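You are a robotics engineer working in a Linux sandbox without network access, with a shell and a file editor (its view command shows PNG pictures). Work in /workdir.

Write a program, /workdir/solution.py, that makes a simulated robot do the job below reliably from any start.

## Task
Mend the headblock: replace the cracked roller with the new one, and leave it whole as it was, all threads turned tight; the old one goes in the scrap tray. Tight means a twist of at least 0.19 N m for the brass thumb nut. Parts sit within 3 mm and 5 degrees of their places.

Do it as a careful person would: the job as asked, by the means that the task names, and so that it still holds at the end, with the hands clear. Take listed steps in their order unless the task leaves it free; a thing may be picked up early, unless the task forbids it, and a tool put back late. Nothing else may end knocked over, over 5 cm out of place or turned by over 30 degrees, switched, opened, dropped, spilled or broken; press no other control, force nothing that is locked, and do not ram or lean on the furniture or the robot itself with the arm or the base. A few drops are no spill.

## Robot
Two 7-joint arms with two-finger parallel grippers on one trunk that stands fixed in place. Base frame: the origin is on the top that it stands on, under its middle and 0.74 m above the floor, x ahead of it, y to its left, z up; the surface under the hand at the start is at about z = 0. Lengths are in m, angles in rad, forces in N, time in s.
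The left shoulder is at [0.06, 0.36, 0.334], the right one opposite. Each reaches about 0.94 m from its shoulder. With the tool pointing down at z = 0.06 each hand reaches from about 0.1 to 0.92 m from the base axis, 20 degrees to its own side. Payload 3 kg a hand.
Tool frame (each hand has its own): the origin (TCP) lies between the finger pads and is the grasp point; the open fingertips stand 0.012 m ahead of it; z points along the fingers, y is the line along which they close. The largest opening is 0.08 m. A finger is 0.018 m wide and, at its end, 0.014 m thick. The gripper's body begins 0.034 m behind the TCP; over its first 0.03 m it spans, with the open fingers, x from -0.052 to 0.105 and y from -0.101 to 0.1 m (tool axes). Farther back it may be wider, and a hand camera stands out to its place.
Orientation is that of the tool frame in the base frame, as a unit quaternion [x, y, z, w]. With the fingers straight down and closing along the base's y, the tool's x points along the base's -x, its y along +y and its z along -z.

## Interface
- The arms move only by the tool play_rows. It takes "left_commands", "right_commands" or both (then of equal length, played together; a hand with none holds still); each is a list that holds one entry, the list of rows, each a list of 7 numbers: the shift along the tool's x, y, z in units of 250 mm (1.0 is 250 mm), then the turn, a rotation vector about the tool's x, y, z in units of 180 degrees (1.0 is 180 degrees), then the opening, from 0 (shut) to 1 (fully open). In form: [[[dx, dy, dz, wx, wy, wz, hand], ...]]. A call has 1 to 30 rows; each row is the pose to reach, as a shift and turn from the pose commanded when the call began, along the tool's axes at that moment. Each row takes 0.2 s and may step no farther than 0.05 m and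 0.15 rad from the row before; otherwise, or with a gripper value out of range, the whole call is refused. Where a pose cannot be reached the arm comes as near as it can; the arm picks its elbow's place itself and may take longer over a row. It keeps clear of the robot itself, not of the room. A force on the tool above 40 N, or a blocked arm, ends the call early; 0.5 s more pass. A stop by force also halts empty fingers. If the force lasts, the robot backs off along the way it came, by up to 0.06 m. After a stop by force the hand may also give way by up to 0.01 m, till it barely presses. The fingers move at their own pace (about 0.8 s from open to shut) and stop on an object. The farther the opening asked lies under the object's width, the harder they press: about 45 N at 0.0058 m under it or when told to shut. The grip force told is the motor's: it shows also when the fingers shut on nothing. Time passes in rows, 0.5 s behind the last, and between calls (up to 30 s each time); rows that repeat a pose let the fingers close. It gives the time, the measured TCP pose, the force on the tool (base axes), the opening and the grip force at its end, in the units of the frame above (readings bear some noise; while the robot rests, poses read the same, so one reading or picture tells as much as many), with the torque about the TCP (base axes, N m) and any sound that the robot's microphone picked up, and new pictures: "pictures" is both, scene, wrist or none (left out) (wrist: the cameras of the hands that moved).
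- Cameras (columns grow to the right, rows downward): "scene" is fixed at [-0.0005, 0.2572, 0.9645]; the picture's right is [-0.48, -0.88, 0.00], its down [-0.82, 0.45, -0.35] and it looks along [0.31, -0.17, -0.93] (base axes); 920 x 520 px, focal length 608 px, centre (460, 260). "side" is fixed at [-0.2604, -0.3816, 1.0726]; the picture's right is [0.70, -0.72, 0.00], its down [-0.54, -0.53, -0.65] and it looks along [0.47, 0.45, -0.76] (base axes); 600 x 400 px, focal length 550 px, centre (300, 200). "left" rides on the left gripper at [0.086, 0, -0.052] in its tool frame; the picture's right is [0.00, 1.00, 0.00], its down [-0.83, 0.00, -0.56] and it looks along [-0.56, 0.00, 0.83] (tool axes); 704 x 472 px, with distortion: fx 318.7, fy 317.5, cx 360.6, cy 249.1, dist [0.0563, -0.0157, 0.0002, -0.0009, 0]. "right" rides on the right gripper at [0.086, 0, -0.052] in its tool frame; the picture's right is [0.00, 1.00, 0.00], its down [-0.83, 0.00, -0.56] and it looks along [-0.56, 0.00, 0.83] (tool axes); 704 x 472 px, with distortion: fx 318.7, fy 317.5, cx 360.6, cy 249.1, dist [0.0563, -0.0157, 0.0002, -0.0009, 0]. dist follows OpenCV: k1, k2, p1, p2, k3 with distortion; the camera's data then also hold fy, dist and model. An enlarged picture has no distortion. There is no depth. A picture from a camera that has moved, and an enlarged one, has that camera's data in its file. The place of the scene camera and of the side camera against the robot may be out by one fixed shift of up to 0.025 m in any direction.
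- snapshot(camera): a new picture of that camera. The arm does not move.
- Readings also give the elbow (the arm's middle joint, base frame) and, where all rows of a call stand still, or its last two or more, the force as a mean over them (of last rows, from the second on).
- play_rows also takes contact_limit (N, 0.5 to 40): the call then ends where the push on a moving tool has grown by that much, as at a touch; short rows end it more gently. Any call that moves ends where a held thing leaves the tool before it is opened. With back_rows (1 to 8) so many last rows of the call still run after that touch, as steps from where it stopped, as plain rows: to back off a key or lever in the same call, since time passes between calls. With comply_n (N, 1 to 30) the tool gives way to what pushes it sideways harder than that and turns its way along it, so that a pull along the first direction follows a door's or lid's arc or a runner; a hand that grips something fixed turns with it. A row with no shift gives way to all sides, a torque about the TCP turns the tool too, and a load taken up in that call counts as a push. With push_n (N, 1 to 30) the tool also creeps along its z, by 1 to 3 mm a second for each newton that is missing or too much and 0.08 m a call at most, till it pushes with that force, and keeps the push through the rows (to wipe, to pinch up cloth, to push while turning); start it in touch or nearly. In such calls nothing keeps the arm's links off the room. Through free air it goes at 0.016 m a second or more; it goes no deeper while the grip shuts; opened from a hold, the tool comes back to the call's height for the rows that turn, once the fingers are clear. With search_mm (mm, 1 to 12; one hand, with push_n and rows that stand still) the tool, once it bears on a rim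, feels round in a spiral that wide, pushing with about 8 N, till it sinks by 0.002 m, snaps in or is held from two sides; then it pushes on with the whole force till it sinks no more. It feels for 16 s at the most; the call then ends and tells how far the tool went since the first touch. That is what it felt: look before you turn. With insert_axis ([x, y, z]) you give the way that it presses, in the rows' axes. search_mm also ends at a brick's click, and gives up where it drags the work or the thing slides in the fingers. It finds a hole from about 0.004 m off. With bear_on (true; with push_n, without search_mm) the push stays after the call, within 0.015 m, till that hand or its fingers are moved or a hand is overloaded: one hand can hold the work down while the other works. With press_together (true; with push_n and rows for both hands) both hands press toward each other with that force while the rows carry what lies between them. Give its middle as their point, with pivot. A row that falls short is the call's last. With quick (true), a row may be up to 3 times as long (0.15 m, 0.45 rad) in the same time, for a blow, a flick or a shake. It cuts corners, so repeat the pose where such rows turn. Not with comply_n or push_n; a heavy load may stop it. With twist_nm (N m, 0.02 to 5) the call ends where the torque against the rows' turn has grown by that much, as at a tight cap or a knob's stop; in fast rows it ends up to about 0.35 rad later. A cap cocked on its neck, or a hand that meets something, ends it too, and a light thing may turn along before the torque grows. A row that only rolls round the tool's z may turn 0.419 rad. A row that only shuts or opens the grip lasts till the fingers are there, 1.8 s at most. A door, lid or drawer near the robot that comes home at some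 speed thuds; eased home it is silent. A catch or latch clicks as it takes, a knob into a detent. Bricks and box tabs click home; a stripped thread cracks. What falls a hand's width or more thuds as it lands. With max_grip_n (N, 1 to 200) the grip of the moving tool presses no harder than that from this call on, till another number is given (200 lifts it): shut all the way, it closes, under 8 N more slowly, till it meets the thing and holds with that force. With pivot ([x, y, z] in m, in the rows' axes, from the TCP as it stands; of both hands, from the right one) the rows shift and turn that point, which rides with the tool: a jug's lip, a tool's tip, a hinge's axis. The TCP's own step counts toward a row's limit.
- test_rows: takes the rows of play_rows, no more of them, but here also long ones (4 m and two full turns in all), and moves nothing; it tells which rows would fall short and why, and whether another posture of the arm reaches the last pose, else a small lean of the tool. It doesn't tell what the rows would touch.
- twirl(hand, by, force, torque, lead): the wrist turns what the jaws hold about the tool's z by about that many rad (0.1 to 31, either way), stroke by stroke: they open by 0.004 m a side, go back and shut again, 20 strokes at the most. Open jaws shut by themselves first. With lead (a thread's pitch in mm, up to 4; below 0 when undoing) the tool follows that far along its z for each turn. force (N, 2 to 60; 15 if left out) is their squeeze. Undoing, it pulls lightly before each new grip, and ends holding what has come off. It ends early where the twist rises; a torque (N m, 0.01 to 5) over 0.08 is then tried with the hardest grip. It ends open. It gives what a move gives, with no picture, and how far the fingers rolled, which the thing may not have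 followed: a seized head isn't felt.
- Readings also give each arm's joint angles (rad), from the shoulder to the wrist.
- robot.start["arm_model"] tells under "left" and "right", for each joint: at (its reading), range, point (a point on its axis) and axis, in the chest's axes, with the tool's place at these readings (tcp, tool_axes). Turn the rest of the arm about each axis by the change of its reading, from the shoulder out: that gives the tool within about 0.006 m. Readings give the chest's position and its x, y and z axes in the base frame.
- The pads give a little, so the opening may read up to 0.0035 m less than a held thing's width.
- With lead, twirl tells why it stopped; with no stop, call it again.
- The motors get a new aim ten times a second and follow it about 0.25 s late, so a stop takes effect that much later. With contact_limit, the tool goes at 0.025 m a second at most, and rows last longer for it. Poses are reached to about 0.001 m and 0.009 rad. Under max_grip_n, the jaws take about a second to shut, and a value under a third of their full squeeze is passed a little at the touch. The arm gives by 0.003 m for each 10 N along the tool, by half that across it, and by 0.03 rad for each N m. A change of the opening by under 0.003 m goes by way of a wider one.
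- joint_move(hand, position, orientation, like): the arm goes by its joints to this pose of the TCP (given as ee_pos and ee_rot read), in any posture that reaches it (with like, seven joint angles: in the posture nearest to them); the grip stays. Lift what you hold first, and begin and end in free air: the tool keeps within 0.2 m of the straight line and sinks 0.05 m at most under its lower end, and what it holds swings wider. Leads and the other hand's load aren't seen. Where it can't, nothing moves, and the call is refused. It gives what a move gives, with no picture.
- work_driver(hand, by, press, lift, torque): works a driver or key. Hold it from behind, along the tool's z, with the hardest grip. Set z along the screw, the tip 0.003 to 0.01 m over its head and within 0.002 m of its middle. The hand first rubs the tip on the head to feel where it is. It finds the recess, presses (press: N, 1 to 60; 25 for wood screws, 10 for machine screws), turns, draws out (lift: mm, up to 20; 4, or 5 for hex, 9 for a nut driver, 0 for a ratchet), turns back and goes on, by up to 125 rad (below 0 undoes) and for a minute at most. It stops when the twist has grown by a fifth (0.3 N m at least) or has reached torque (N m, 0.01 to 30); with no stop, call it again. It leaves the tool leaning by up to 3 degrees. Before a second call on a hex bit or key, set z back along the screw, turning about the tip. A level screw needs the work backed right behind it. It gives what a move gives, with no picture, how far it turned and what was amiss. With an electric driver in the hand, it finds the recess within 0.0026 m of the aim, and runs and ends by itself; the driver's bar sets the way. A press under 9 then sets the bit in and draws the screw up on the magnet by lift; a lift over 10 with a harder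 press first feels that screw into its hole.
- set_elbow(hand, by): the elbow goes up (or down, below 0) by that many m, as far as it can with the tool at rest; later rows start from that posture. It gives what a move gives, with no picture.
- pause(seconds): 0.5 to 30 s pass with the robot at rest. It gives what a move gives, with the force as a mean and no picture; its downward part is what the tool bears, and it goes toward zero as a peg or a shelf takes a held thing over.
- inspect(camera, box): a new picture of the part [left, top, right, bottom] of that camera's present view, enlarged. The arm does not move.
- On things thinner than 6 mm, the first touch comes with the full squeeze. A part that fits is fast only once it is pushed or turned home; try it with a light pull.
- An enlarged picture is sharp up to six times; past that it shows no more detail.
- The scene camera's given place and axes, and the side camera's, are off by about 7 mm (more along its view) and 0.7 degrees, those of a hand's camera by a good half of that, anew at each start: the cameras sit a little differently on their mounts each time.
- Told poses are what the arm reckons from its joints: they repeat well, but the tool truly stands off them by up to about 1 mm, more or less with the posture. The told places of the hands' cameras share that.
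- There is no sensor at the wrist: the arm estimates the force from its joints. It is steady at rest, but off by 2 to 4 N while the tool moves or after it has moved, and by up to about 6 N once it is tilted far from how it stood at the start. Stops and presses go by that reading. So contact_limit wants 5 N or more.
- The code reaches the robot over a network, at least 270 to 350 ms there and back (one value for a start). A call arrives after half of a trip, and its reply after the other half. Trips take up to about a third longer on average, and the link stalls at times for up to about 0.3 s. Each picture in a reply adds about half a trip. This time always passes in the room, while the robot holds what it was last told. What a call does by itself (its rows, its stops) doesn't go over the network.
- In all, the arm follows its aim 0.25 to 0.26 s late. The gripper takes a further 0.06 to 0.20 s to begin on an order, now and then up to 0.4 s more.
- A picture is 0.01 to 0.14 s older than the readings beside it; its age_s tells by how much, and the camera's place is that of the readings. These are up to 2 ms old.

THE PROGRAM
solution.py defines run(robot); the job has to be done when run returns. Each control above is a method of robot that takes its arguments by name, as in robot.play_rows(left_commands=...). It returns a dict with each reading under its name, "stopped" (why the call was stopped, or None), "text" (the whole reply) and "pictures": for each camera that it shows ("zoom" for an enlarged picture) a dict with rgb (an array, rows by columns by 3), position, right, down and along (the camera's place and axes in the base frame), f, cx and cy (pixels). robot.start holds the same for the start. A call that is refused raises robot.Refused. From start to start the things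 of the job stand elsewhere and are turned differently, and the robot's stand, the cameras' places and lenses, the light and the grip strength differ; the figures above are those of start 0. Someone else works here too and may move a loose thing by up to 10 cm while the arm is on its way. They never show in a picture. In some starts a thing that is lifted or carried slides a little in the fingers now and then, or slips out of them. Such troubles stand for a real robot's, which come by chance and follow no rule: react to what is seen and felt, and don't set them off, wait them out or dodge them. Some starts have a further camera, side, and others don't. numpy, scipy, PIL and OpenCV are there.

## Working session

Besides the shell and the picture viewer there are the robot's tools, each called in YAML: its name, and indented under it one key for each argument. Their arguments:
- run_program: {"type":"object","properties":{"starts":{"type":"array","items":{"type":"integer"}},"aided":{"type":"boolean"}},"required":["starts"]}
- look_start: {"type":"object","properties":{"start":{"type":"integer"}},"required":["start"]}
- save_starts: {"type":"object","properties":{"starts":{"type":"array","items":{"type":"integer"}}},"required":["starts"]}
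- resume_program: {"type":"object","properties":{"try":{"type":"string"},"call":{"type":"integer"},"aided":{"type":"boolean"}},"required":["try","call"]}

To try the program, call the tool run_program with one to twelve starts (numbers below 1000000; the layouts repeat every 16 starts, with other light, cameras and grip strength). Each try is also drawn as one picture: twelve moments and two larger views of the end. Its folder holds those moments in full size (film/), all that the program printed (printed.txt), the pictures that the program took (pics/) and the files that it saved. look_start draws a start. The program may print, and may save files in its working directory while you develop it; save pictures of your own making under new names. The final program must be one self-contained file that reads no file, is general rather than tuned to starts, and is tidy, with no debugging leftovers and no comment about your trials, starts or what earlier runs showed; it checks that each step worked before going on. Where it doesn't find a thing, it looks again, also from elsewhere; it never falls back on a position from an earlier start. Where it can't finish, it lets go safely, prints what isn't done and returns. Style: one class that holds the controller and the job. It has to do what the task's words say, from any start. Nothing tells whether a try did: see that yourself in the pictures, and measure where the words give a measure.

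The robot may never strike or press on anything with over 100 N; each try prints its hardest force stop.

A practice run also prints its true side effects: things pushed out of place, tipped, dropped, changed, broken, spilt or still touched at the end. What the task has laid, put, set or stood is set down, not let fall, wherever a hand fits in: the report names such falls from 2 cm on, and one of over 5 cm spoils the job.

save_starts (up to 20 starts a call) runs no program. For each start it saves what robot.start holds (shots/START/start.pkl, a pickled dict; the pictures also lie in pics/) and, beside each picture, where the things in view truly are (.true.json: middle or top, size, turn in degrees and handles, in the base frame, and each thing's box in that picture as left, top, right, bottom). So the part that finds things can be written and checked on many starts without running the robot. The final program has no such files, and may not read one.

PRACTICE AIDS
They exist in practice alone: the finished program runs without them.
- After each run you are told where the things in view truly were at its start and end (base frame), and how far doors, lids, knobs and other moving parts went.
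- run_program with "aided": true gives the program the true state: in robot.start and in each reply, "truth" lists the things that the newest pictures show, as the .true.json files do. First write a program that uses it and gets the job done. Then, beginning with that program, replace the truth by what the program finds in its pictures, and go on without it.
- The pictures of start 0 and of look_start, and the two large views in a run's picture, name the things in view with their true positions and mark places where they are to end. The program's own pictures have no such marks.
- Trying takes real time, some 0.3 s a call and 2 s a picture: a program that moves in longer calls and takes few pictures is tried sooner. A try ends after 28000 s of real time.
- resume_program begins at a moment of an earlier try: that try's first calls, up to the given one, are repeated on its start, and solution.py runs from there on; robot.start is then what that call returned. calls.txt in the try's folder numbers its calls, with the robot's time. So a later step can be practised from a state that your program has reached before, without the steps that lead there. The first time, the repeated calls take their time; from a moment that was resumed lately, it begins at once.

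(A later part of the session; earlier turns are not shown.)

```bash
cd /workdir && cat dev/b_vision.py
```

```text
# ---------------------------------------------------------------- pictures

def ramp(value, low, high):
    return np.clip((value - low) / (high - low), 0, 1)


def shades_of(rgb):
    """For each colour of interest, how much each pixel has it (0 to 1), judged against the grey table."""
    logs = np.log(rgb + 4)
    sample = logs[::6, ::6].reshape(-1, 3)
    grey = (np.abs(np.diff(sample, axis=1)).max(1) < 0.2) & (sample.mean(1) > 3.8) & (sample.mean(1) < 5.15)
    red, green, blue = np.moveaxis(logs - np.median(sample[grey] if grey.any() else sample, axis=0), 2, 0)
    warm, yellow, light = red - green, green - blue, (red + green + blue) / 3
    tint = np.maximum(np.abs(warm), np.abs(yellow))
    glare = ramp(rgb.max(2), 225, 245)
    cream = ramp(light, 0.1, 0.3) * np.maximum(ramp(warm + yellow, 0.03, 0.08), glare) * ramp(tint, 0.3, 0.2)
    return {
        'brass': ramp(yellow, 0.2, 0.4) * ramp(yellow - warm, 0.05, 0.2) * ramp(warm, -0.15, -0.03),
        'brown': ramp(yellow, 0.15, 0.25) * ramp(warm, 0.15, 0.25) * ramp(warm, 0.8, 0.6),
        'red': ramp(warm, 0.55, 0.8), 'green': ramp(warm, -0.25, -0.45) * ramp(yellow, 0.1, 0.3),
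        'dark': ramp(light, -0.55, -0.9) * ramp(tint, 0.45, 0.3), 'cream': cream,
        'table': ramp(tint, 0.14, 0.1) * ramp(light, -1.0, -0.8) * ramp(light, 0.7, 0.55) * (1 - cream)}


def view_of(picture, mount):
    """A picture with its camera. The error of the mount (turn, shift) is shared by all views of a hand."""
    rgb = cv2.GaussianBlur(picture['rgb'].astype(np.float32), (0, 0), 0.7)
    axes = Rotation.from_matrix(np.array([picture[name] for name in ('right', 'down', 'along')]).T).as_matrix()
    return SimpleNamespace(
        rgb=rgb, told=placed(picture['position'], axes), mount=mount, shades=shades_of(rgb),
        focal=np.array([picture['f'], picture.get('fy', picture['f'])]),
        middle=np.array([picture['cx'], picture['cy']]), lens=np.array(picture.get('dist', np.zeros(5))),
        clear=np.ones(rgb.shape[:2], np.float32))


def eye_of(view):
    return placed(view.told.at + view.told.axes @ view.mount[3:], view.told.axes @ turned(view.mount[:3]))


def project(view, points):
    """The pixels of the points; far outside the picture for those that the lens doesn't take in."""
    eye = eye_of(view)
    local = (points - eye.at) @ eye.axes
    x, y = np.moveaxis(local[..., :2] / np.maximum(local[..., 2:], 1e-4), -1, 0)
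    k1, k2, p1, p2, k3 = view.lens
    square = np.minimum(x * x + y * y, 2.5)
    radial = 1 + square * (k1 + square * (k2 + square * k3))
    bent = np.stack([x * radial + 2 * p1 * x * y + p2 * (square + 2 * x * x),
                     y * radial + 2 * p2 * x * y + p1 * (square + 2 * y * y)], -1)
    return np.where((square < 2.5)[..., None], bent * view.focal + view.middle, -1e3)


def sampled(image, pixels):
    grid = np.ascontiguousarray(pixels if pixels.ndim == 3 else pixels[None], np.float32)
    values = cv2.remap(image, grid, None, cv2.INTER_LINEAR)
    return values if pixels.ndim == 3 else values[0]


def hide(view, points, border=4):
    """Marks what lies behind the hull of the points as not seen."""
    pixels = project(view, points)
    pixels = pixels[pixels[:, 0] > -999]
    if len(pixels) > 2:
        hull = cv2.convexHull(np.round(pixels).astype(np.int32))
        cv2.fillConvexPoly(view.clear, hull, 0)
        cv2.polylines(view.clear, [hull], True, 0, 2 * border)


def without(view, hulls):
    """A copy of the view in which the things with these corners don't show."""
    view = SimpleNamespace(**{**vars(view), 'clear': view.clear.copy()})
    for corners in hulls:
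        hide(view, corners, 1)
    return view


def carried(pose, points):
    return np.asarray(points) @ pose.axes.T + pose.at


# ---------------------------------------------------------------- fitting shapes to the edges in pictures

def edges_of(shape, eye):
    """Points and directions of the edges that show from the eye, in the shape's own frame."""
    points, directions = [], []

    def spacing(point):
        return np.linalg.norm(point - eye) / 130

    def arc(middle, radius, start, end):
        count = int(np.ceil(radius * (end - start) / spacing(middle))) + 1
        angles = start + (end - start) * (np.arange(count) + 0.5) / count
        outward = np.stack([np.cos(angles), np.sin(angles), 0 * angles], 1)
        points.append(middle + radius * outward)
        directions.append(np.cross(UP, outward))

    def line(start, end):
        length = np.linalg.norm(end - start)
        count = int(length / (1.5 * spacing((start + end) / 2))) + 1
        points.append(start + np.outer((np.arange(count) + 0.5) / count, end - start))
        directions.append(np.tile((end - start) / length, (count, 1)))

    for x, y, radius, low, high in shape.rounds:
        toward = np.arctan2(eye[1] - y, eye[0] - x)
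        half = np.arccos(radius / max(radius, np.hypot(eye[0] - x, eye[1] - y)))
        for z, whole in ((low, eye[2] < low), (high, eye[2] > high)):
            if whole or half > 0.5:
                arc(np.array([x, y, z]), radius, toward - (np.pi if whole else half), toward + (np.pi if whole else half))
        if half > 0.5:
            for side in (toward - half, toward + half):
                line(np.array([x, y, low]) + radius * heading(side), np.array([x, y, high]) + radius * heading(side))
    for x, y, radius, z in shape.rings:
        if eye[2] / z > 1:
            arc(np.array([x, y, z]), radius, 0, 2 * np.pi)
    for start, end in shape.lines:
        line(np.array(start), np.array(end))
    for start, end in shape.skirts:
        outward = at_height(np.add(start, end) / 2, 0)
        if (eye - start) @ outward > 0:
            line(np.array(start), np.array(end))
    return np.vstack(points), np.vstack(directions)


def probe(view, shape, pose, reach):
    """The contrast across the shape's edges within reach pixels, and how each edge moves with the pose and mount."""
    eye = eye_of(view)
    points, directions = edges_of(shape, (eye.at - pose.at) @ pose.axes)
    points, directions = carried(pose, points), directions @ pose.axes.T
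    pixels = project(view, points)
    inside = sampled(view.clear, pixels) > 0.99
    inside &= (pixels > 4).all(1) & (pixels < np.array(view.clear.shape[::-1]) - 5).all(1)
    if inside.sum() < 6:
        return None
    points, directions, pixels = points[inside], directions[inside], pixels[inside]
    rates = np.stack([project(view, points + 1e-5 * axis) - pixels for axis in np.eye(3)], 2) / 1e-5
    along = (rates @ directions[..., None])[..., 0]
    along /= np.linalg.norm(along, axis=1, keepdims=True) + 1e-9
    across = along[:, ::-1] * [1, -1]
    rate = (across[:, None] @ rates)[:, 0]
    strip = pixels[:, None] + np.arange(-reach - 1, reach + 2)[:, None] * across[:, None]
    before, middle, after = (sampled(view.rgb, strip + side * along[:, None]) for side in (-1, 0, 1))
    colours = before + middle + after
    change = np.linalg.norm(colours[:, 2:] - colours[:, :-2], axis=2) / 3
    sideways = np.linalg.norm(after - before, axis=2)[:, 1:-1]
    contrast = np.maximum(change - sideways, 0) / (np.linalg.norm(middle, axis=2).mean(1, keepdims=True) + 60)
    return SimpleNamespace(
        change=change, contrast=contrast * sampled(view.clear, strip[:, 1:-1]),
        by_pose=np.hstack([rate, np.cross(points - pose.at, rate)]),
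        by_mount=-np.hstack([np.cross(points - eye.at, rate) @ eye.axes, rate @ eye.axes]))


def firmness(contrast):
    return contrast / (contrast + 0.06)


def nudged(pose, change):
    return placed(pose.at + change[:3], turned(change[3:]) @ pose.axes)


def gap_between(first, second):
    return np.concatenate([second.at - first.at, first.axes @ turn_between(first.axes, second.axes)])


def sweep(views, shape, pose, spans, frame=np.eye(3), reach=18):
    """The pose within the spans (three shifts, three turns) at which the shape's edges meet most contrast."""
    probes = [found for found in (probe(view, shape, pose, reach) for view in views) if found]
    if not probes:
        return pose
    rates, firm = np.vstack([p.by_pose for p in probes]), firmness(np.vstack([p.contrast for p in probes]))
    best, dice = np.zeros(6), np.random.default_rng(0)
    for scale in (1.0, 0.35, 0.12):
        tries = best + scale * dice.uniform(-1, 1, (1200, 6)) * spans @ np.kron(np.eye(2), frame.T)
        tries[0] = best
        offsets = np.round(tries @ rates.T).astype(int)
        scores = firm[np.arange(len(firm)), np.clip(offsets + reach, 0, 2 * reach)] * (np.abs(offsets) <= reach)
        best = tries[scores.sum(1).argmax()]
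    return nudged(pose, best)


def matched(found):
    """For each probed edge, how many pixels off the likeliest edge in the picture is, and its weight."""
    reach = found.change.shape[1] // 2
    before, peak, after = found.change[:, :-2], found.change[:, 1:-1], found.change[:, 2:]
    offsets = np.arange(1 - reach, reach) + 0.5 * (before - after) / np.minimum(before - 2 * peak + after, -1e-6)
    firm = firmness(found.contrast[:, 1:-1]) * ((peak >= before) & (peak > after))
    choice = np.arange(len(firm)), (firm / (1 + (np.clip(offsets, -9, 9) / 2) ** 2)).argmax(1)
    return np.clip(offsets[choice], -reach, reach), firm[choice]


def fit(views, shape, pose, spreads, frame=np.eye(3), rounds=4):
    """The pose that lays the shape's edges on those in the pictures, with the number (support) and the share
    (quality) of edges that agree. The spreads tell how far it may stray: three shifts and three turns in the frame."""
    basis = np.kron(np.eye(2), frame) * spreads
    away, support, quality = np.zeros(6), 0.0, 0.0
    for _ in range(rounds):
        probes = [found for found in (probe(view, shape, pose, 4) for view in views) if found]
        if not probes:
            break
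        offsets, firm = np.hstack([matched(found) for found in probes])
        rates, step = np.vstack([found.by_pose for found in probes]) @ basis, np.zeros(6)
        for _ in range(5):
            weights = firm / (1 + ((offsets - rates @ step) / 0.6) ** 2) ** 2
            step = np.linalg.solve(rates.T * weights @ rates + np.eye(6), rates.T * weights @ offsets - away)
        away, pose = away + step, nudged(pose, basis @ step)
        support = np.sum((np.abs(offsets - rates @ step) < 1) * ramp(firm, 0.2, 0.5))
        quality = support / max(len(firm), 30)
    return SimpleNamespace(at=pose.at, axes=pose.axes, support=support, quality=quality)


def refined(views, shape, pose, span, rise=0.0002, turn=0.0, tilt=0.0):
    """The pose near the given one that suits the edges best."""
    near = sweep(views, shape, pose, (span, span, rise, tilt, tilt, turn))
    return fit(views, shape, near, (0.003, 0.003, rise, tilt, tilt, turn))


def in_fingers(view, shape, tool, grip):
    """The pose of a held part, which may have slid along the fingers or tipped between them since it had that grip."""
    spreads, spans = (0.0006, 0.0003, 0.003, 0.002, 0.04, 0.008), (0.001, 0, 0.003, 0, 0.6 * shape.wobble, 0)
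    best = fit([view], shape, joined(tool, grip), spreads, tool.axes)
    for tip in sorted(np.arange(-round(0.5 / shape.wobble), 0.5 / shape.wobble + 0.5) * shape.wobble, key=abs):
        for slide in (0, 0.005, 0.01, -0.005) if best.quality < 0.75 - 0.3 * abs(tip) else ():
            guess = joined(tool, placed(grip.at + (0, 0, slide), turned([0, tip, 0]) @ grip.axes))
            found = fit([view], shape, sweep([view], shape, guess, spans, tool.axes), spreads, tool.axes)
            best = found if found.quality > best.quality + 0.03 else best
    return best


def calibrate(views, shape, guesses):
    """Corrects the views' mount so that the shape, guessed in each view, stands on the table in one place in all."""
    pose, mount = placed(at_height(guesses[0].at, 0), guesses[0].axes), views[0].mount
    scales = np.array([0.01] * 3 + [0.006] * 3 + [0.02, 0.02, 0, 0, 0, 0.1])
    away = np.concatenate([mount / scales[:6], np.zeros(6)])
    from_eye = [within(eye_of(view), fit([view], shape, guess, [0.005] * 3 + [0.02] * 3, rounds=6))
                for view, guess in zip(views, guesses)]
    for rough in (True, True, False, False, False, False):
        owns = [joined(eye_of(view), own) if rough else pose for view, own in zip(views, from_eye)]
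        probes = [(found, own) for view, own in zip(views, owns) if (found := probe(view, shape, own, 4))]
        offsets, firm = np.hstack([matched(found) for found, _ in probes])
        offsets += np.concatenate([found.by_pose @ gap_between(pose, own) for found, own in probes])
        rates = np.vstack([np.hstack([found.by_mount, found.by_pose]) for found, _ in probes]) * scales
        step = np.zeros(12)
        for width in (30, 8, 4, 2, 1) if rough else (1, 0.8, 0.8):
            weights = 0.2 * firm / (1 + ((offsets - rates @ step) / width) ** 2)
            step = np.linalg.solve(rates.T * weights @ rates + np.eye(12), rates.T * weights @ offsets - away)
        away += step
        mount += (step * scales)[:6]
        pose = nudged(pose, (step * scales)[6:])
    return pose


# ---------------------------------------------------------------- finding things by their colours

def overhead(views, shade, grid):
    """How much the views, on average, show the shade at the grid's points."""
    total, seen = 0, 0
    for view in views:
        pixels = project(view, grid)
        clear = sampled(view.clear, pixels)
        total, seen = total + clear * sampled(view.shades[shade], pixels), seen + clear
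    return (total / np.maximum(seen, 1)).astype(np.float32)


def likely_poses(views, shape, middle, reach, yaws):
    """The upright poses at the middle's height, within reach of it, where the shape's colours show best."""
    cell = shape.cell
    radius = max(np.hypot(abs(x) + hx, abs(y) + hy) + ring[1] for _, _, _, (x, y, hx, hy), ring in shape.colours)
    rim = int(np.ceil(radius / cell))
    xs, ys = (centre + cell * np.arange(-rim - int(far / cell), rim + int(far / cell) + 1)
              for centre, far in zip(middle, np.broadcast_to(reach, 2)))
    plane = np.stack([*np.meshgrid(xs, ys, indexing='ij'), np.full((len(xs), len(ys)), middle[2])], -1)
    maps = {(shade, z): overhead(views, shade, plane + z * UP) for shade, z in {patch[:2] for patch in shape.colours}}
    around = cell * np.stack(np.meshgrid(*[np.arange(-rim, rim + 1)] * 2, indexing='ij'), -1)
    scores = []
    for yaw in yaws:
        local, kernels = around @ spun(yaw)[:2, :2], dict.fromkeys(maps, 0)
        for shade, z, weight, (x, y, hx, hy), (inner, outer) in shape.colours:
            distance = np.linalg.norm(np.maximum(np.abs(local - [x, y]) - [hx, hy], 0), axis=2)
            region = (distance >= inner) & (distance <= outer)
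            kernels[shade, z] = kernels[shade, z] + weight * region / region.sum()
        scores.append(sum(cv2.filter2D(maps[key], -1, kernels[key].astype(np.float32)) for key in maps))
    scores = np.array(scores)[:, rim:-rim, rim:-rim]
    peaks = np.argwhere((scores == ndimage.maximum_filter(scores, (5, 11, 11))) & (scores > 0.15))
    peaks = sorted(peaks, key=lambda peak: -scores[tuple(peak)])[:4]
    return [(scores[turn, row, column], placed(plane[row + rim, column + rim], spun(yaws[turn])))
            for turn, row, column in peaks]


def sightings(views, shape, middle, reach, yaws, rise=0.0002):
    """The likely poses, fitted to the edges, best first; each has a merit from its colours and edges."""
    found = []
    for score, pose in likely_poses(views, shape, middle, reach, yaws):
        for turn in (0.1, 0.03):
            pose = refined(views, shape, pose, 1.5 * shape.cell, rise, turn * (len(yaws) > 1))
        pose.colour, pose.merit = score, score * pose.quality
        found.append(pose)
    return sorted(found, key=lambda pose: -pose.merit)


def tumbled(views, shape, middle, reach):
    """Like sightings, for a part that may lie at any height and in any attitude."""
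    spots = [spot for height in np.arange(0, 0.075, 0.008)
             for spot in likely_poses(views, shape.blob, at_height(middle, shape.half[2] + height), reach, shape.yaws)]
    chosen = []
    for score, pose in sorted(spots, key=lambda spot: -spot[0]):
        if all(np.linalg.norm(pose.at - other.at) > 0.02 for _, other in chosen):
            chosen.append((score, pose))
    found, turn = [], 0.05 * (len(shape.yaws) > 1)
    for score, spot in chosen[:5]:
        poses = [refined(views, shape, placed(spot.at, spot.axes @ turned(tilt)), 0.006, 0.007, turn, shape.wobble)
                 for tilt in shape.tilts]
        poses = sorted(poses, key=lambda pose: -pose.quality)[:3]
        pose = max((refined(views, shape, pose, 0.002, 0.002, turn / 3, shape.wobble / 3) for pose in poses),
                   key=lambda pose: pose.quality)
        pose.colour, pose.merit = score, min(score, 0.6) / 0.6 * pose.quality
        found.append(pose)
    return sorted(found, key=lambda pose: -pose.merit)


# ---------------------------------------------------------------- the things
# Each shape has its origin in its middle (fixed things: on the table) and z up. Its edges are
# rounds (x, y, radius, low, high), rings (x, y, radius, z) and lines; its colours are patches
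# (shade, z, weight, box, range of distance from the box); its tops are points to keep clear of.

def frame_lines(half_x, half_y, z, x=0.0, y=0.0, corner=0.0):
    return [((x - half_x + corner, y + side * half_y, z), (x + half_x - corner, y + side * half_y, z)) for side in (-1, 1)] \
        + [((x + side * half_x, y - half_y + corner, z), (x + side * half_x, y + half_y - corner, z)) for side in (-1, 1)]


def slab(half_x, half_y, z, x=0.0, y=0.0):
    xs, ys = (np.linspace(-half, half, int(half / 0.005) + 2) for half in (half_x, half_y))
    return np.array([(x + along, y + across, z) for along in xs for across in ys])


def disc(radius, z, x=0.0, y=0.0):
    return np.array([(x, y, z) + radius * heading(angle) for angle in np.linspace(0, 2 * np.pi, int(800 * radius) + 5)])


def shaped(cell=0.002, rounds=(), rings=(), lines=(), skirts=(), **more):
    return SimpleNamespace(cell=cell, rounds=rounds, rings=rings, lines=lines, skirts=skirts, **more)


def tray_shape(shade, half_x, half_y, height):
    box = (0, 0, half_x - 0.008, half_y - 0.008)
    rim = [np.linspace(start, end, 15) for start, end in frame_lines(half_x - 0.002, half_y - 0.002, height)]
    return shaped(0.004, lines=frame_lines(half_x, half_y, height, corner=0.012),
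                  colours=[(shade, 0.6 * height, 1, box, (0, 0.003)), (shade, 0.6 * height, -1.5, box, (0.02, 0.035))],
                  tops=np.vstack(rim + [slab(half_x, half_y, TRAY_FLOOR)]), half=(half_x, half_y))


def round_part(shade, radius, half_height, steepest, **more):
    tilts = [tilt * heading(way) for tilt in np.arange(0, steepest + 0.1, np.pi / 6)
             for way in np.linspace(0, 2 * np.pi, max(1, round(12 * np.sin(tilt))), endpoint=False)]
    blob = shaped(colours=[(shade, 0.0, 1, POINT, (0, 0.75 * radius)), (shade, 0.0, -1, POINT, (1.6 * radius, 2.1 * radius))])
    return shaped(tops=disc(radius, half_height), half=(radius, radius, half_height),
                  blob=blob, yaws=(0.0,), tilts=tilts, wobble=0.27, **more)


def roller_shape(shade):
    return round_part(
        shade, 0.016, 0.01, np.pi / 2, widths=(0.028, 0.034), rounds=[(0, 0, 0.016, -0.01, 0.01)],
        rings=[(0, 0, radius, z) for radius in (0.003, 0.007) for z in (-0.0102, 0.0102)],
        colours=[('brass', 0.01, 0.6, POINT, (0.003, 0.0065)), ('brass', 0.01, -0.6, POINT, (0.01, 0.016)),
                 (shade, 0.01, 0.6, POINT, (0.009, 0.014)), (shade, 0.0, -0.4, POINT, (0.03, 0.04))])


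def closed_block(nuts):
    """The headblock with its cover on, and with the given nuts: the middle of each, or None where it is off."""
    on = [nut for nut in nuts if nut is not None]
    off = [stud for stud, nut in zip(STUDS, nuts) if nut is None]
    return shaped(
        0.004, lines=frame_lines(0.094, 0.025, 0.058), skirts=frame_lines(0.094, 0.025, 0.047)[:2],
        rounds=[(x, y, 0.01325, z - 0.003, z + 0.007) for x, y, z in on] + [(x, y, 0.0029, 0.059, 0.069) for x, y, _ in off],
        rings=[(x, y, 0.00315, z + 0.007) for x, y, z in on] + [(x, y, 0.002, 0.07) for x, y, _ in off],
        colours=[('cream', 0.058, 1 - 0.25 * len(on), (0, 0, 0.085 - 0.015 * len(on), 0.016), (0, 0.003)),
                 ('cream', 0.058, -0.5, (0, 0, 0.085, 0.016), (0.02, 0.032))]
        + [('brass', z + 0.004, 0.3, (x, y, 0, 0), (0, 0.011)) for x, y, z in on])


POINT = (0, 0, 0, 0)
TRAY_FLOOR = 0.004
STUDS = np.array([[0.078, 0.0, 0.0], [-0.078, 0.0, 0.0]])
SPINDLE = np.array([0.036, -0.012, 0.0])
NUT_SEAT, COVER_SEAT, ROLLER_SEAT = 0.065, 0.0525, 0.034
NUT = round_part(
    'brass', 0.0135, 0.007, np.pi, widths=(0.0225, 0.0285),
    rounds=[(0, 0, 0.01325, -0.003, 0.007)], rings=[(0, 0, 0.00315, z) for z in (-0.007, 0.007)],
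    colours=[('brass', 0.004, 1, POINT, (0.005, 0.012)), ('brass', 0.004, -1, POINT, (0.02, 0.028))])
NEW_ROLLER, OLD_ROLLER = roller_shape('dark'), roller_shape('brown')
COVER = shaped(
    0.004, lines=frame_lines(0.094, 0.025, 0.0055), skirts=frame_lines(0.094, 0.025, -0.0055)[:2],
    rings=[(x, y, 0.0038, 0.0055) for x, y, _ in STUDS],
    colours=[('cream', 0.0055, 1, (0, 0, 0.085, 0.016), (0, 0.003)), ('cream', 0.0055, -1, (0, 0, 0.085, 0.016), (0.02, 0.032))],
    tops=slab(0.094, 0.025, 0.0055), half=(0.094, 0.025, 0.0055), widths=(0.046, 0.053), wobble=0.07,
    yaws=np.radians(np.arange(0, 180, 5)), tilts=[(x, y, 0) for x in (-0.25, 0, 0.25) for y in np.linspace(-0.39, 0.39, 7)])
COVER.blob = COVER
STUD = shaped(rounds=[(0, 0, 0.0029, 0.059, 0.069)], rings=[(0, 0, 0.002, 0.07)])
BLOCK = shaped(
    0.003, rings=[(x, y, 0.007, 0.054) for x, y, _ in STUDS] + [(x, y, 0.002, 0.07) for x, y, _ in STUDS]
    + [(0.08, -0.036, 0.005, 0.038), (-0.07, -0.036, 0.005, 0.038), (0.036, 0.0095, 0.0076, 0.022)],
    rounds=[(x, y, 0.0029, 0.055, 0.069) for x, y, _ in STUDS],
    lines=frame_lines(0.1, 0.055, 0.016) + sum((frame_lines(0.0085, 0.015, 0.022, x, 0.006) for x in (-0.054, -0.033, -0.012)), []),
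    colours=[('brass', 0.022, 1.4, (-0.033, 0.006, 0.028, 0.013), (0, 0.002)),
             ('brass', 0.022, -2, (-0.033, 0.006, 0.028, 0.013), (0.01, 0.022)),
             ('brass', 0.022, 0.3, (0.036, 0.0095, 0, 0), (0, 0.008)),
             ('table', 0.016, 0.3, (0, -0.035, 0.06, 0.008), (0, 0.002)), ('cream', 0.016, -1, (0, 0, 0.09, 0.045), (0, 0.002))],
    tops=np.vstack([slab(0.1, 0.055, 0.016), slab(0.03, 0.012, 0.04, -0.033, 0.004), disc(0.003, 0.046, 0.036, 0.0095),
                    disc(0.005, 0.038, 0.08, -0.036), disc(0.005, 0.038, -0.07, -0.036)]
                   + [disc(radius, z, x, y) for x, y, _ in STUDS for radius, z in ((0.007, 0.054), (0.003, 0.07))]),
    half=(0.1, 0.055))
SCRAP_TRAY, SPARES_TRAY = tray_shape('red', 0.064, 0.054, 0.028), tray_shape('green', 0.069, 0.0535, 0.012)
LEAFLET = shaped(
    0.005, lines=[((-0.21, -0.0965, 0.002), (0.21, -0.0965, 0.002))]
    + [((x, -0.0965, 0.002), (x, 0.0, 0.133)) for x in (-0.21, 0.21)],
    colours=[('cream', 0.015, 0.8, (0, -0.085, 0.2, 0.006), (0, 0.003)), ('cream', 0.0, -1.2, (0, -0.118, 0.2, 0.008), (0, 0.003))]
    + [('cream', 0.12, weight, (x, -0.009, 0.006, 0.02), (0, 0.003))
       for x, weight in ((-0.235, -0.5), (-0.198, 0.3), (0.198, 0.3), (0.235, -0.5))],
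    tops=np.array([(x, y, min(0.16 + 1.373 * y, 0.28)) for x, y, _ in slab(0.225, 0.112, 0)]), half=(0.21, 0.0965))


def finger_corners(opening, side):
    """A finger's corners in the tool's frame."""
    return np.array([(x, side * (opening / 2 + y), z) for x in (-0.011, 0.011)
                     for y, z in ((0, 0.012), (0.015, 0.012), (0, -0.012), (0.04, -0.02), (0.02, -0.04), (0.06, -0.04))])


def corners_of(shape):
    return np.array([(x, y, z) for x in (-1, 1) for y in (-1, 1) for z in (-1, 1)]) * shape.half


def bearing_of(pose):
    return np.arctan2(pose.axes[1, 0], pose.axes[0, 0])


def tilt_of(pose):
    return np.arccos(np.clip(pose.axes[2, 2], -1, 1))


def depth_of(shape, axes):
    """How far a part with these axes reaches down below its middle."""
    return np.hypot(*axes[2, :2] * shape.half[:2]) + abs(axes[2, 2]) * shape.half[2]


def over(points, shape, pose, border=0.0):
    """Which points are over the shape's footprint."""
    return (np.abs(((points - pose.at) @ spun(bearing_of(pose)))[..., :2]) < np.array(shape.half[:2]) + border).all(-1)


ROOM = np.stack(np.meshgrid(np.arange(0.0, 0.65, 0.01), np.arange(-0.55, 0.62, 0.01), np.arange(0, 0.11, 0.015),
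                            indexing='ij'), -1)


def shows(view, points, shade):
    """Whether the points that the view takes in have that shade, nearly all."""
    pixels = project(view, points)
    clear = sampled(view.clear, pixels) > 0.99
    return np.sum(sampled(view.shades[shade], pixels)[clear] < 0.3) <= 0.2 * clear.sum()


def seen_empty(view):
    """The points of ROOM through which the view shows bare table."""
    pixels = project(view, ROOM.reshape(len(ROOM), -1, 3))
    return (sampled(view.shades['table'] * view.clear, pixels) > 0.5).reshape(ROOM.shape[:3])
```

```bash
cd /workdir && cat dev/c_motion.py; cat dev/e_dev.py dev/f_run.py
```

```text
# ---------------------------------------------------------------- the controller and the job

PITCH = 0.001
THREAD = 0.0058
SQUEEZE, UNDOING_SQUEEZE = 38, 48
ROOM_TO_TURN, ROOM_TO_GRASP, ROOM_TO_LEAN = 0.42, 0.34, 0.3
TABLE, TABLE_REACH = np.array([0.33, 0.03, 0.0]), (0.33, 0.55)
STATIONS = [((0.28, 0.05, 0.36), 0, 20), ((0.3, -0.15, 0.42), 90, 30), ((0.3, 0.12, 0.4), 90, 10)]
MORE_STATIONS = [((0.28, 0.2, 0.34), 45, 10), ((0.34, 0.05, 0.36), 170, 15), ((0.32, -0.18, 0.36), 10, 20)]
CALIBRATION_STATIONS = [(0, 0.21, 0), (0, 0.125, 0.025), (60, 0.15, 0), (120, 0.14, 0.01), (180, 0.125, 0.025), (180, 0.2, 0)]


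class Trouble(Exception):
    """A step could not be done."""


class NoWay(Trouble):
    """The robot can't bring the hand where it is wanted."""


def part(name, shape, seat, seated=True):
    """A part of the job. On its seat (in the headblock's frame) it may stand proud; off it, it has a pose or is lost."""
    return SimpleNamespace(name=name, shape=shape, seat=seat, seated=seated, proud=0.0, pose=None, lost=False)


class HeadblockMender:
    def __init__(self, robot):
        self.robot = robot
        self.state = robot.start
        self.arms = {hand: read_arm(robot.start, hand) for hand in SIDE}
        self.aims = {hand: self.measured(hand) for hand in SIDE}
        self.doubt = {hand: 1.0 for hand in SIDE}
        self.openings = {hand: FULL_OPENING for hand in SIDE}
        self.hand = 'right'
        self.mounts = {hand: np.zeros(6) for hand in SIDE}
        self.calibrated = set()
        self.shunned = None
        self.views = []
        self.empty = np.zeros(ROOM.shape[:3], bool)
        self.block = self.leaflet = self.scrap_tray = self.spares_tray = None
        self.nuts = [part('nut', NUT, stud + NUT_SEAT * UP) for stud in STUDS]
        self.cover = part('cover', COVER, COVER_SEAT * UP)
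        self.old_roller = part('cracked roller', OLD_ROLLER, SPINDLE + ROLLER_SEAT * UP)
        self.new_roller = part('new roller', NEW_ROLLER, SPINDLE + ROLLER_SEAT * UP, seated=False)
        self.parts = self.nuts + [self.cover, self.old_roller, self.new_roller]
        self.cover_bearing = 0.0
        self.held = self.grip = None

    # ------------------------------------------------------------ readings and rows

    def call(self, control, **arguments):
        try:
            reply = getattr(self.robot, control)(**arguments)
        except self.robot.Refused as refusal:
            raise NoWay(f'the robot refuses ({refusal})') from refusal
        if 'left_ee_pos' in reply:
            self.state = reply
        return reply

    def reading(self, name, hand=None):
        return np.array(self.state[f'{hand or self.hand}_{name}'])

    def measured(self, hand=None):
        return placed(self.reading('ee_pos', hand), Rotation.from_quat(self.reading('ee_rot', hand)).as_matrix())

    @property
    def aim(self):
        """The pose last commanded, which the rows of the next call start from."""
        return self.aims[self.hand]

    @property
    def arm(self):
        return self.arms[self.hand]

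    def rows(self, poses, openings):
        rows, last = [], np.zeros(3)
        for pose, opening in zip(poses, openings):
            turn = turn_between(self.aim.axes, pose.axes)
            the_long_way = turn * (1 - 2 * np.pi / max(np.linalg.norm(turn), 1e-6))
            last = turn if np.linalg.norm(turn - last) < np.pi else the_long_way
            rows.append([*((pose.at - self.aim.at) @ self.aim.axes / 0.25), *(last / np.pi), opening / FULL_OPENING])
        return [np.array(rows).tolist()]

    def play(self, poses, openings=None, touching=False, **limits):
        """Plays the poses; tells whether the tool got to the last one. A stop that no limit asked for is a trouble."""
        openings = openings or [self.openings[self.hand]] * len(poses)
        for first in range(0, len(poses), 30):
            batch, grips = poses[first:first + 30], openings[first:first + 30]
            start = self.aim
            reply = self.call('play_rows', **{f'{self.hand}_commands': self.rows(batch, grips)}, **limits)
            self.openings[self.hand] = grips[-1]
            end, now = batch[-1], self.measured()
            off = turn_between(end.axes, now.axes)
            if reply['stopped'] or np.linalg.norm(now.at - end.at) > 0.005 or np.linalg.norm(off) > 0.05:
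                self.note('stop', reply['stopped'], now.at, end.at, self.reading('wrist_force'))  # dev
                way = end.at - start.at
                if 'contact_limit' in limits and self.still_held():
                    now = placed(start.at + way * ((now.at - start.at) @ way) / (way @ way), end.axes)
                self.aims[self.hand], self.doubt[self.hand] = now, 1.0
                self.check_hold()
                if reply['stopped'] and not limits:
                    raise Trouble('the arm met something')
                return False
            self.doubt[self.hand] += 0.01 + (np.linalg.norm(end.at - start.at) / 0.2) ** 2
            gain = 0.0 if touching else self.doubt[self.hand] / (self.doubt[self.hand] + 1)
            self.doubt[self.hand] *= 1 - gain
            self.aims[self.hand] = placed(end.at + gain * (now.at - end.at), end.axes @ turned(min(gain, 0.25) * off))
            self.check_hold()
        return True

    def still_held(self):
        return not self.held or self.reading('gripper_width') > self.held.shape.widths[0] - 0.003

    def check_hold(self):
        if not self.still_held():
            part, self.held = self.held, None
            part.lost = not part.seated
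            part.pose = placed(at_height(self.aim.at, part.shape.half[2]), spun(bearing_of(part.pose)))
            raise Trouble(f'the {part.name} slipped out of the fingers')

    @property
    def load(self):
        """The held part as a box in the tool's frame."""
        if self.held:
            corners = carried(self.grip, corners_of(self.held.shape))
            return (*self.grip.at[:2], *np.ptp(corners, axis=0)[:2] / 2, corners[:, 2].max())
        return None

    def shift(self, point, axes=None, step=0.04, **limits):
        goal = placed(point, self.aim.axes if axes is None else axes)
        return self.play(glide(self.aim, goal, step), **limits)

    def set_jaws(self, opening, **limits):
        self.play([self.aim], [opening], touching=True, **limits)
        return float(self.reading('gripper_width'))

    def in_reach(self, poses):
        poses = poses[::-1][::int(np.ceil(len(poses) / 30))][::-1]
        rows = self.rows(poses, [self.openings[self.hand]] * len(poses))
        verdict = self.call('test_rows', **{f'{self.hand}_commands': rows})['text']
        if 'fall short' in verdict: self.note('refused', verdict[-260:])  # dev
        return 'fall short' not in verdict

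    def swing(self, pose, posture):
        """Goes to the pose by the joints; tells whether the robot agreed to."""
        try:
            reply = self.call('joint_move', hand=self.hand, position=pose.at.tolist(), like=posture.tolist(),
                              orientation=Rotation.from_matrix(pose.axes).as_quat().tolist())
        except NoWay:
            return False
        there = not reply['stopped'] and np.linalg.norm(self.measured().at - pose.at) < 0.004
        self.aims[self.hand], self.doubt[self.hand] = pose if there else self.measured(), 0.5
        self.check_hold()
        if reply['stopped']:
            raise Trouble('the arm met something')
        return there

    # ------------------------------------------------------------ planning and travel

    def other_balls(self):
        return arm_balls(self.arms[OTHER[self.hand]], self.reading('joint angles', OTHER[self.hand]))

    def follow(self, postures, sequences):
        """The postures after each pose of the sequences, and the least margin on each."""
        margins, visited, other = np.inf, [], self.other_balls()
        for poses in zip(*sequences):
            postures, miss = inverse(self.arm, postures, np.array([pose.at for pose in poses]),
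                                     np.array([pose.axes for pose in poses]))
            margin = np.where(miss < 0.002, posture_margin(self.arm, postures, other), -0.05 - miss)
            margins = np.minimum(margins, margin)
            visited.append(postures)
        return visited, margins

    def plans(self, sequences, costs, tops, opening, wanted=0.015):
        """Ranks sequences of poses, best first, each with the posture that suits it."""
        swivels = np.array([-0.4, 0.0, 0.4, 0.8])
        repeated = [sequence for sequence in sequences for _ in swivels]
        seeds = [seed_posture(self.arm, sequence[0], swivel) for sequence in sequences for swivel in swivels]
        visited, margins = self.follow(np.array(seeds), repeated)
        margins = margins.reshape(len(sequences), -1)
        scores = np.minimum(margins, 0.025) - 0.002 * np.abs(swivels - 0.3)
        found, tops = [], tops[tops[:, 2] > TRAY_FLOOR + 0.001]
        for index, (sequence, cost) in enumerate(zip(sequences, costs)):
            best = scores[index].argmax()
            if margins[index, best] < -0.012:
                continue
            room = min(hand_margin(pose, opening, tops, None if step else self.load) for step, pose in enumerate(sequence))
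            found.append(SimpleNamespace(
                index=index, poses=sequence, posture=visited[0][index * len(swivels) + best], room=room,
                margin=margins[index, best], score=scores[index, best] + min(room, wanted) + 2 * min(room, 0) - cost))
        return sorted(found, key=lambda plan: -plan.score)

    def route(self, goal, sweep, tops):
        """Up, across and down to the goal, no higher than the things on the way ask for."""
        start, opening, load = self.aim, float(self.reading('gripper_width')), self.load
        for height in np.arange(min(start.at[2], goal.at[2]), 0.46, 0.015):
            first, last = (placed(at_height(pose.at, max(height, pose.at[2])), pose.axes) for pose in (start, goal))
            if all(hand_margin(pose, opening, tops, load) > 0.02 for pose in glide(first, last, 0.015, 0.07, sweep)):
                break
        rise = glide(start, first) + [first] if first.at[2] > start.at[2] + 1e-4 else []
        sink = [last] + glide(last, goal) if last.at[2] > goal.at[2] + 1e-4 else []
        return rise + glide(first, last, sweep=sweep) + sink

    def travel(self, plan, tops):
        """Brings the hand to the plan's first pose, in a posture that can do the rest."""
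        goal, posture = plan.poses[0], self.reading('joint angles')
        sweep = wrapped(yaw_of(goal.axes) - yaw_of(self.aim.axes))
        bearings = (plan.posture[0] + plan.posture[2]) - (posture[0] + posture[2])
        by_joints = self.arm.side * (bearings - (plan.posture[6] - posture[6]))
        sweep += 2 * np.pi * np.round((by_joints - sweep) / (2 * np.pi))
        path = self.route(goal, sweep, tops)
        rest = plan.poses[1:]
        start_margin = posture_margin(self.arm, posture, self.other_balls())[0]
        if self.follow(posture, [path + rest])[1][0] > min(plan.margin, start_margin, 0.012) - 0.004:
            if self.in_reach(path + rest):
                return self.play(path)
        return self.change_posture(plan, tops) and (not rest or self.in_reach(rest))

    def change_posture(self, plan, tops):
        goal, opening = plan.poses[0], float(self.reading('gripper_width'))
        for height in np.arange(min(self.aim.at[2], goal.at[2]), 0.46, 0.03):
            ends = [placed(at_height(pose.at, max(height, pose.at[2])), pose.axes) for pose in (self.aim, goal)]
            first = inverse(self.arm, self.reading('joint angles'), ends[0].at, ends[0].axes)[0][0]
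            last = inverse(self.arm, plan.posture, ends[1].at, ends[1].axes)[0][0]
            _, _, tcps, tools = forward(self.arm, np.linspace(first, last, 20))
            if min(hand_margin(placed(tcp, tool), opening, tops, self.load) for tcp, tool in zip(tcps, tools)) > 0.03 \
                    and tcps[:, 2].min() > 0.07:
                break
        if ends[0].at[2] > self.aim.at[2] + 1e-4:
            self.shift(ends[0].at)
        return self.swing(ends[1], last) and (ends[1].at[2] < goal.at[2] + 1e-4 or self.shift(goal.at, goal.axes))

    def go(self, plans, tops):
        """Travels to the start of the best plan that the robot can follow."""
        for plan in plans[:6]:
            self.note('plan', plan.index, 'margin %.3f room %.3f' % (plan.margin, plan.room), plan.poses[-1].at, 'yaw %.0f' % np.degrees(yaw_of(plan.poses[0].axes)))  # dev
            if self.travel(plan, tops):
                return plan
        raise NoWay('the arm finds no way there')

    def park(self):
        """Folds the arm away, high up, with the flat of its shoulder toward the work."""
        posture = np.array([0.6, -0.1, -0.86, 1.75, -0.08, 1.45, -0.8])
        _, _, tcp, tool = forward(self.arm, posture)
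        self.shift(at_height(self.aim.at, max(self.aim.at[2], 0.4)))
        self.swing(placed(tcp[0], tool[0]), posture)

    def change_hands(self):
        """Parks the working arm and brings the other one over the table."""
        self.park()
        self.hand = OTHER[self.hand]
        self.note('HAND', self.hand)  # dev
        ready = placed([0.36, -0.05 * self.arm.side, 0.4], pointing_down(self.arm.side * np.pi / 4))
        self.swing(ready, inverse(self.arm, seed_posture(self.arm, ready, 0.3), ready.at, ready.axes)[0][0])

    def ease(self, hand, places):
        """How well an arm lies for the places: (point, least distance from the shoulder that the work there wants)."""
        distances = np.array([apart(point, self.arms[hand].points[0]) for point, _ in places])
        lack = min(0.0, *(distances - [least for _, least in places]), *(0.8 - distances))
        return lack + 0.015 * (hand == self.hand) - 0.2 * (hand == self.shunned)

    def note(self, *what):  # dev
        np.set_printoptions(precision=4, suppress=True, linewidth=200)  # dev
        with open('log.txt', 'a') as log:  # dev
            print('%.1f' % self.state['time_s'], *what, file=log)  # dev

    def record(self):  # dev
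        import pickle  # dev
        keep = {key: value for key, value in self.__dict__.items() if key not in ('robot', 'views', 'state', 'arms')}  # dev
        keep['empty'] = np.packbits(self.empty)  # dev
        keep['state'] = {key: value for key, value in self.state.items() if key not in ('pictures', 'arm_model', 'text')}  # dev
        with open('states.pkl', 'ab') as out:  # dev
            pickle.dump(keep, out)  # dev

    def true(self, part, pose):  # dev
        things = [thing for thing in self.state.get('truth', []) if thing['name'].endswith(part.name) and 'centre' in thing]  # dev
        return 'true off %s' % (1e3 * min((pose.at - thing['centre'] for thing in things), key=np.linalg.norm)).round(1) if things else ''  # dev


def run(robot):
    HeadblockMender(robot).mend()
```

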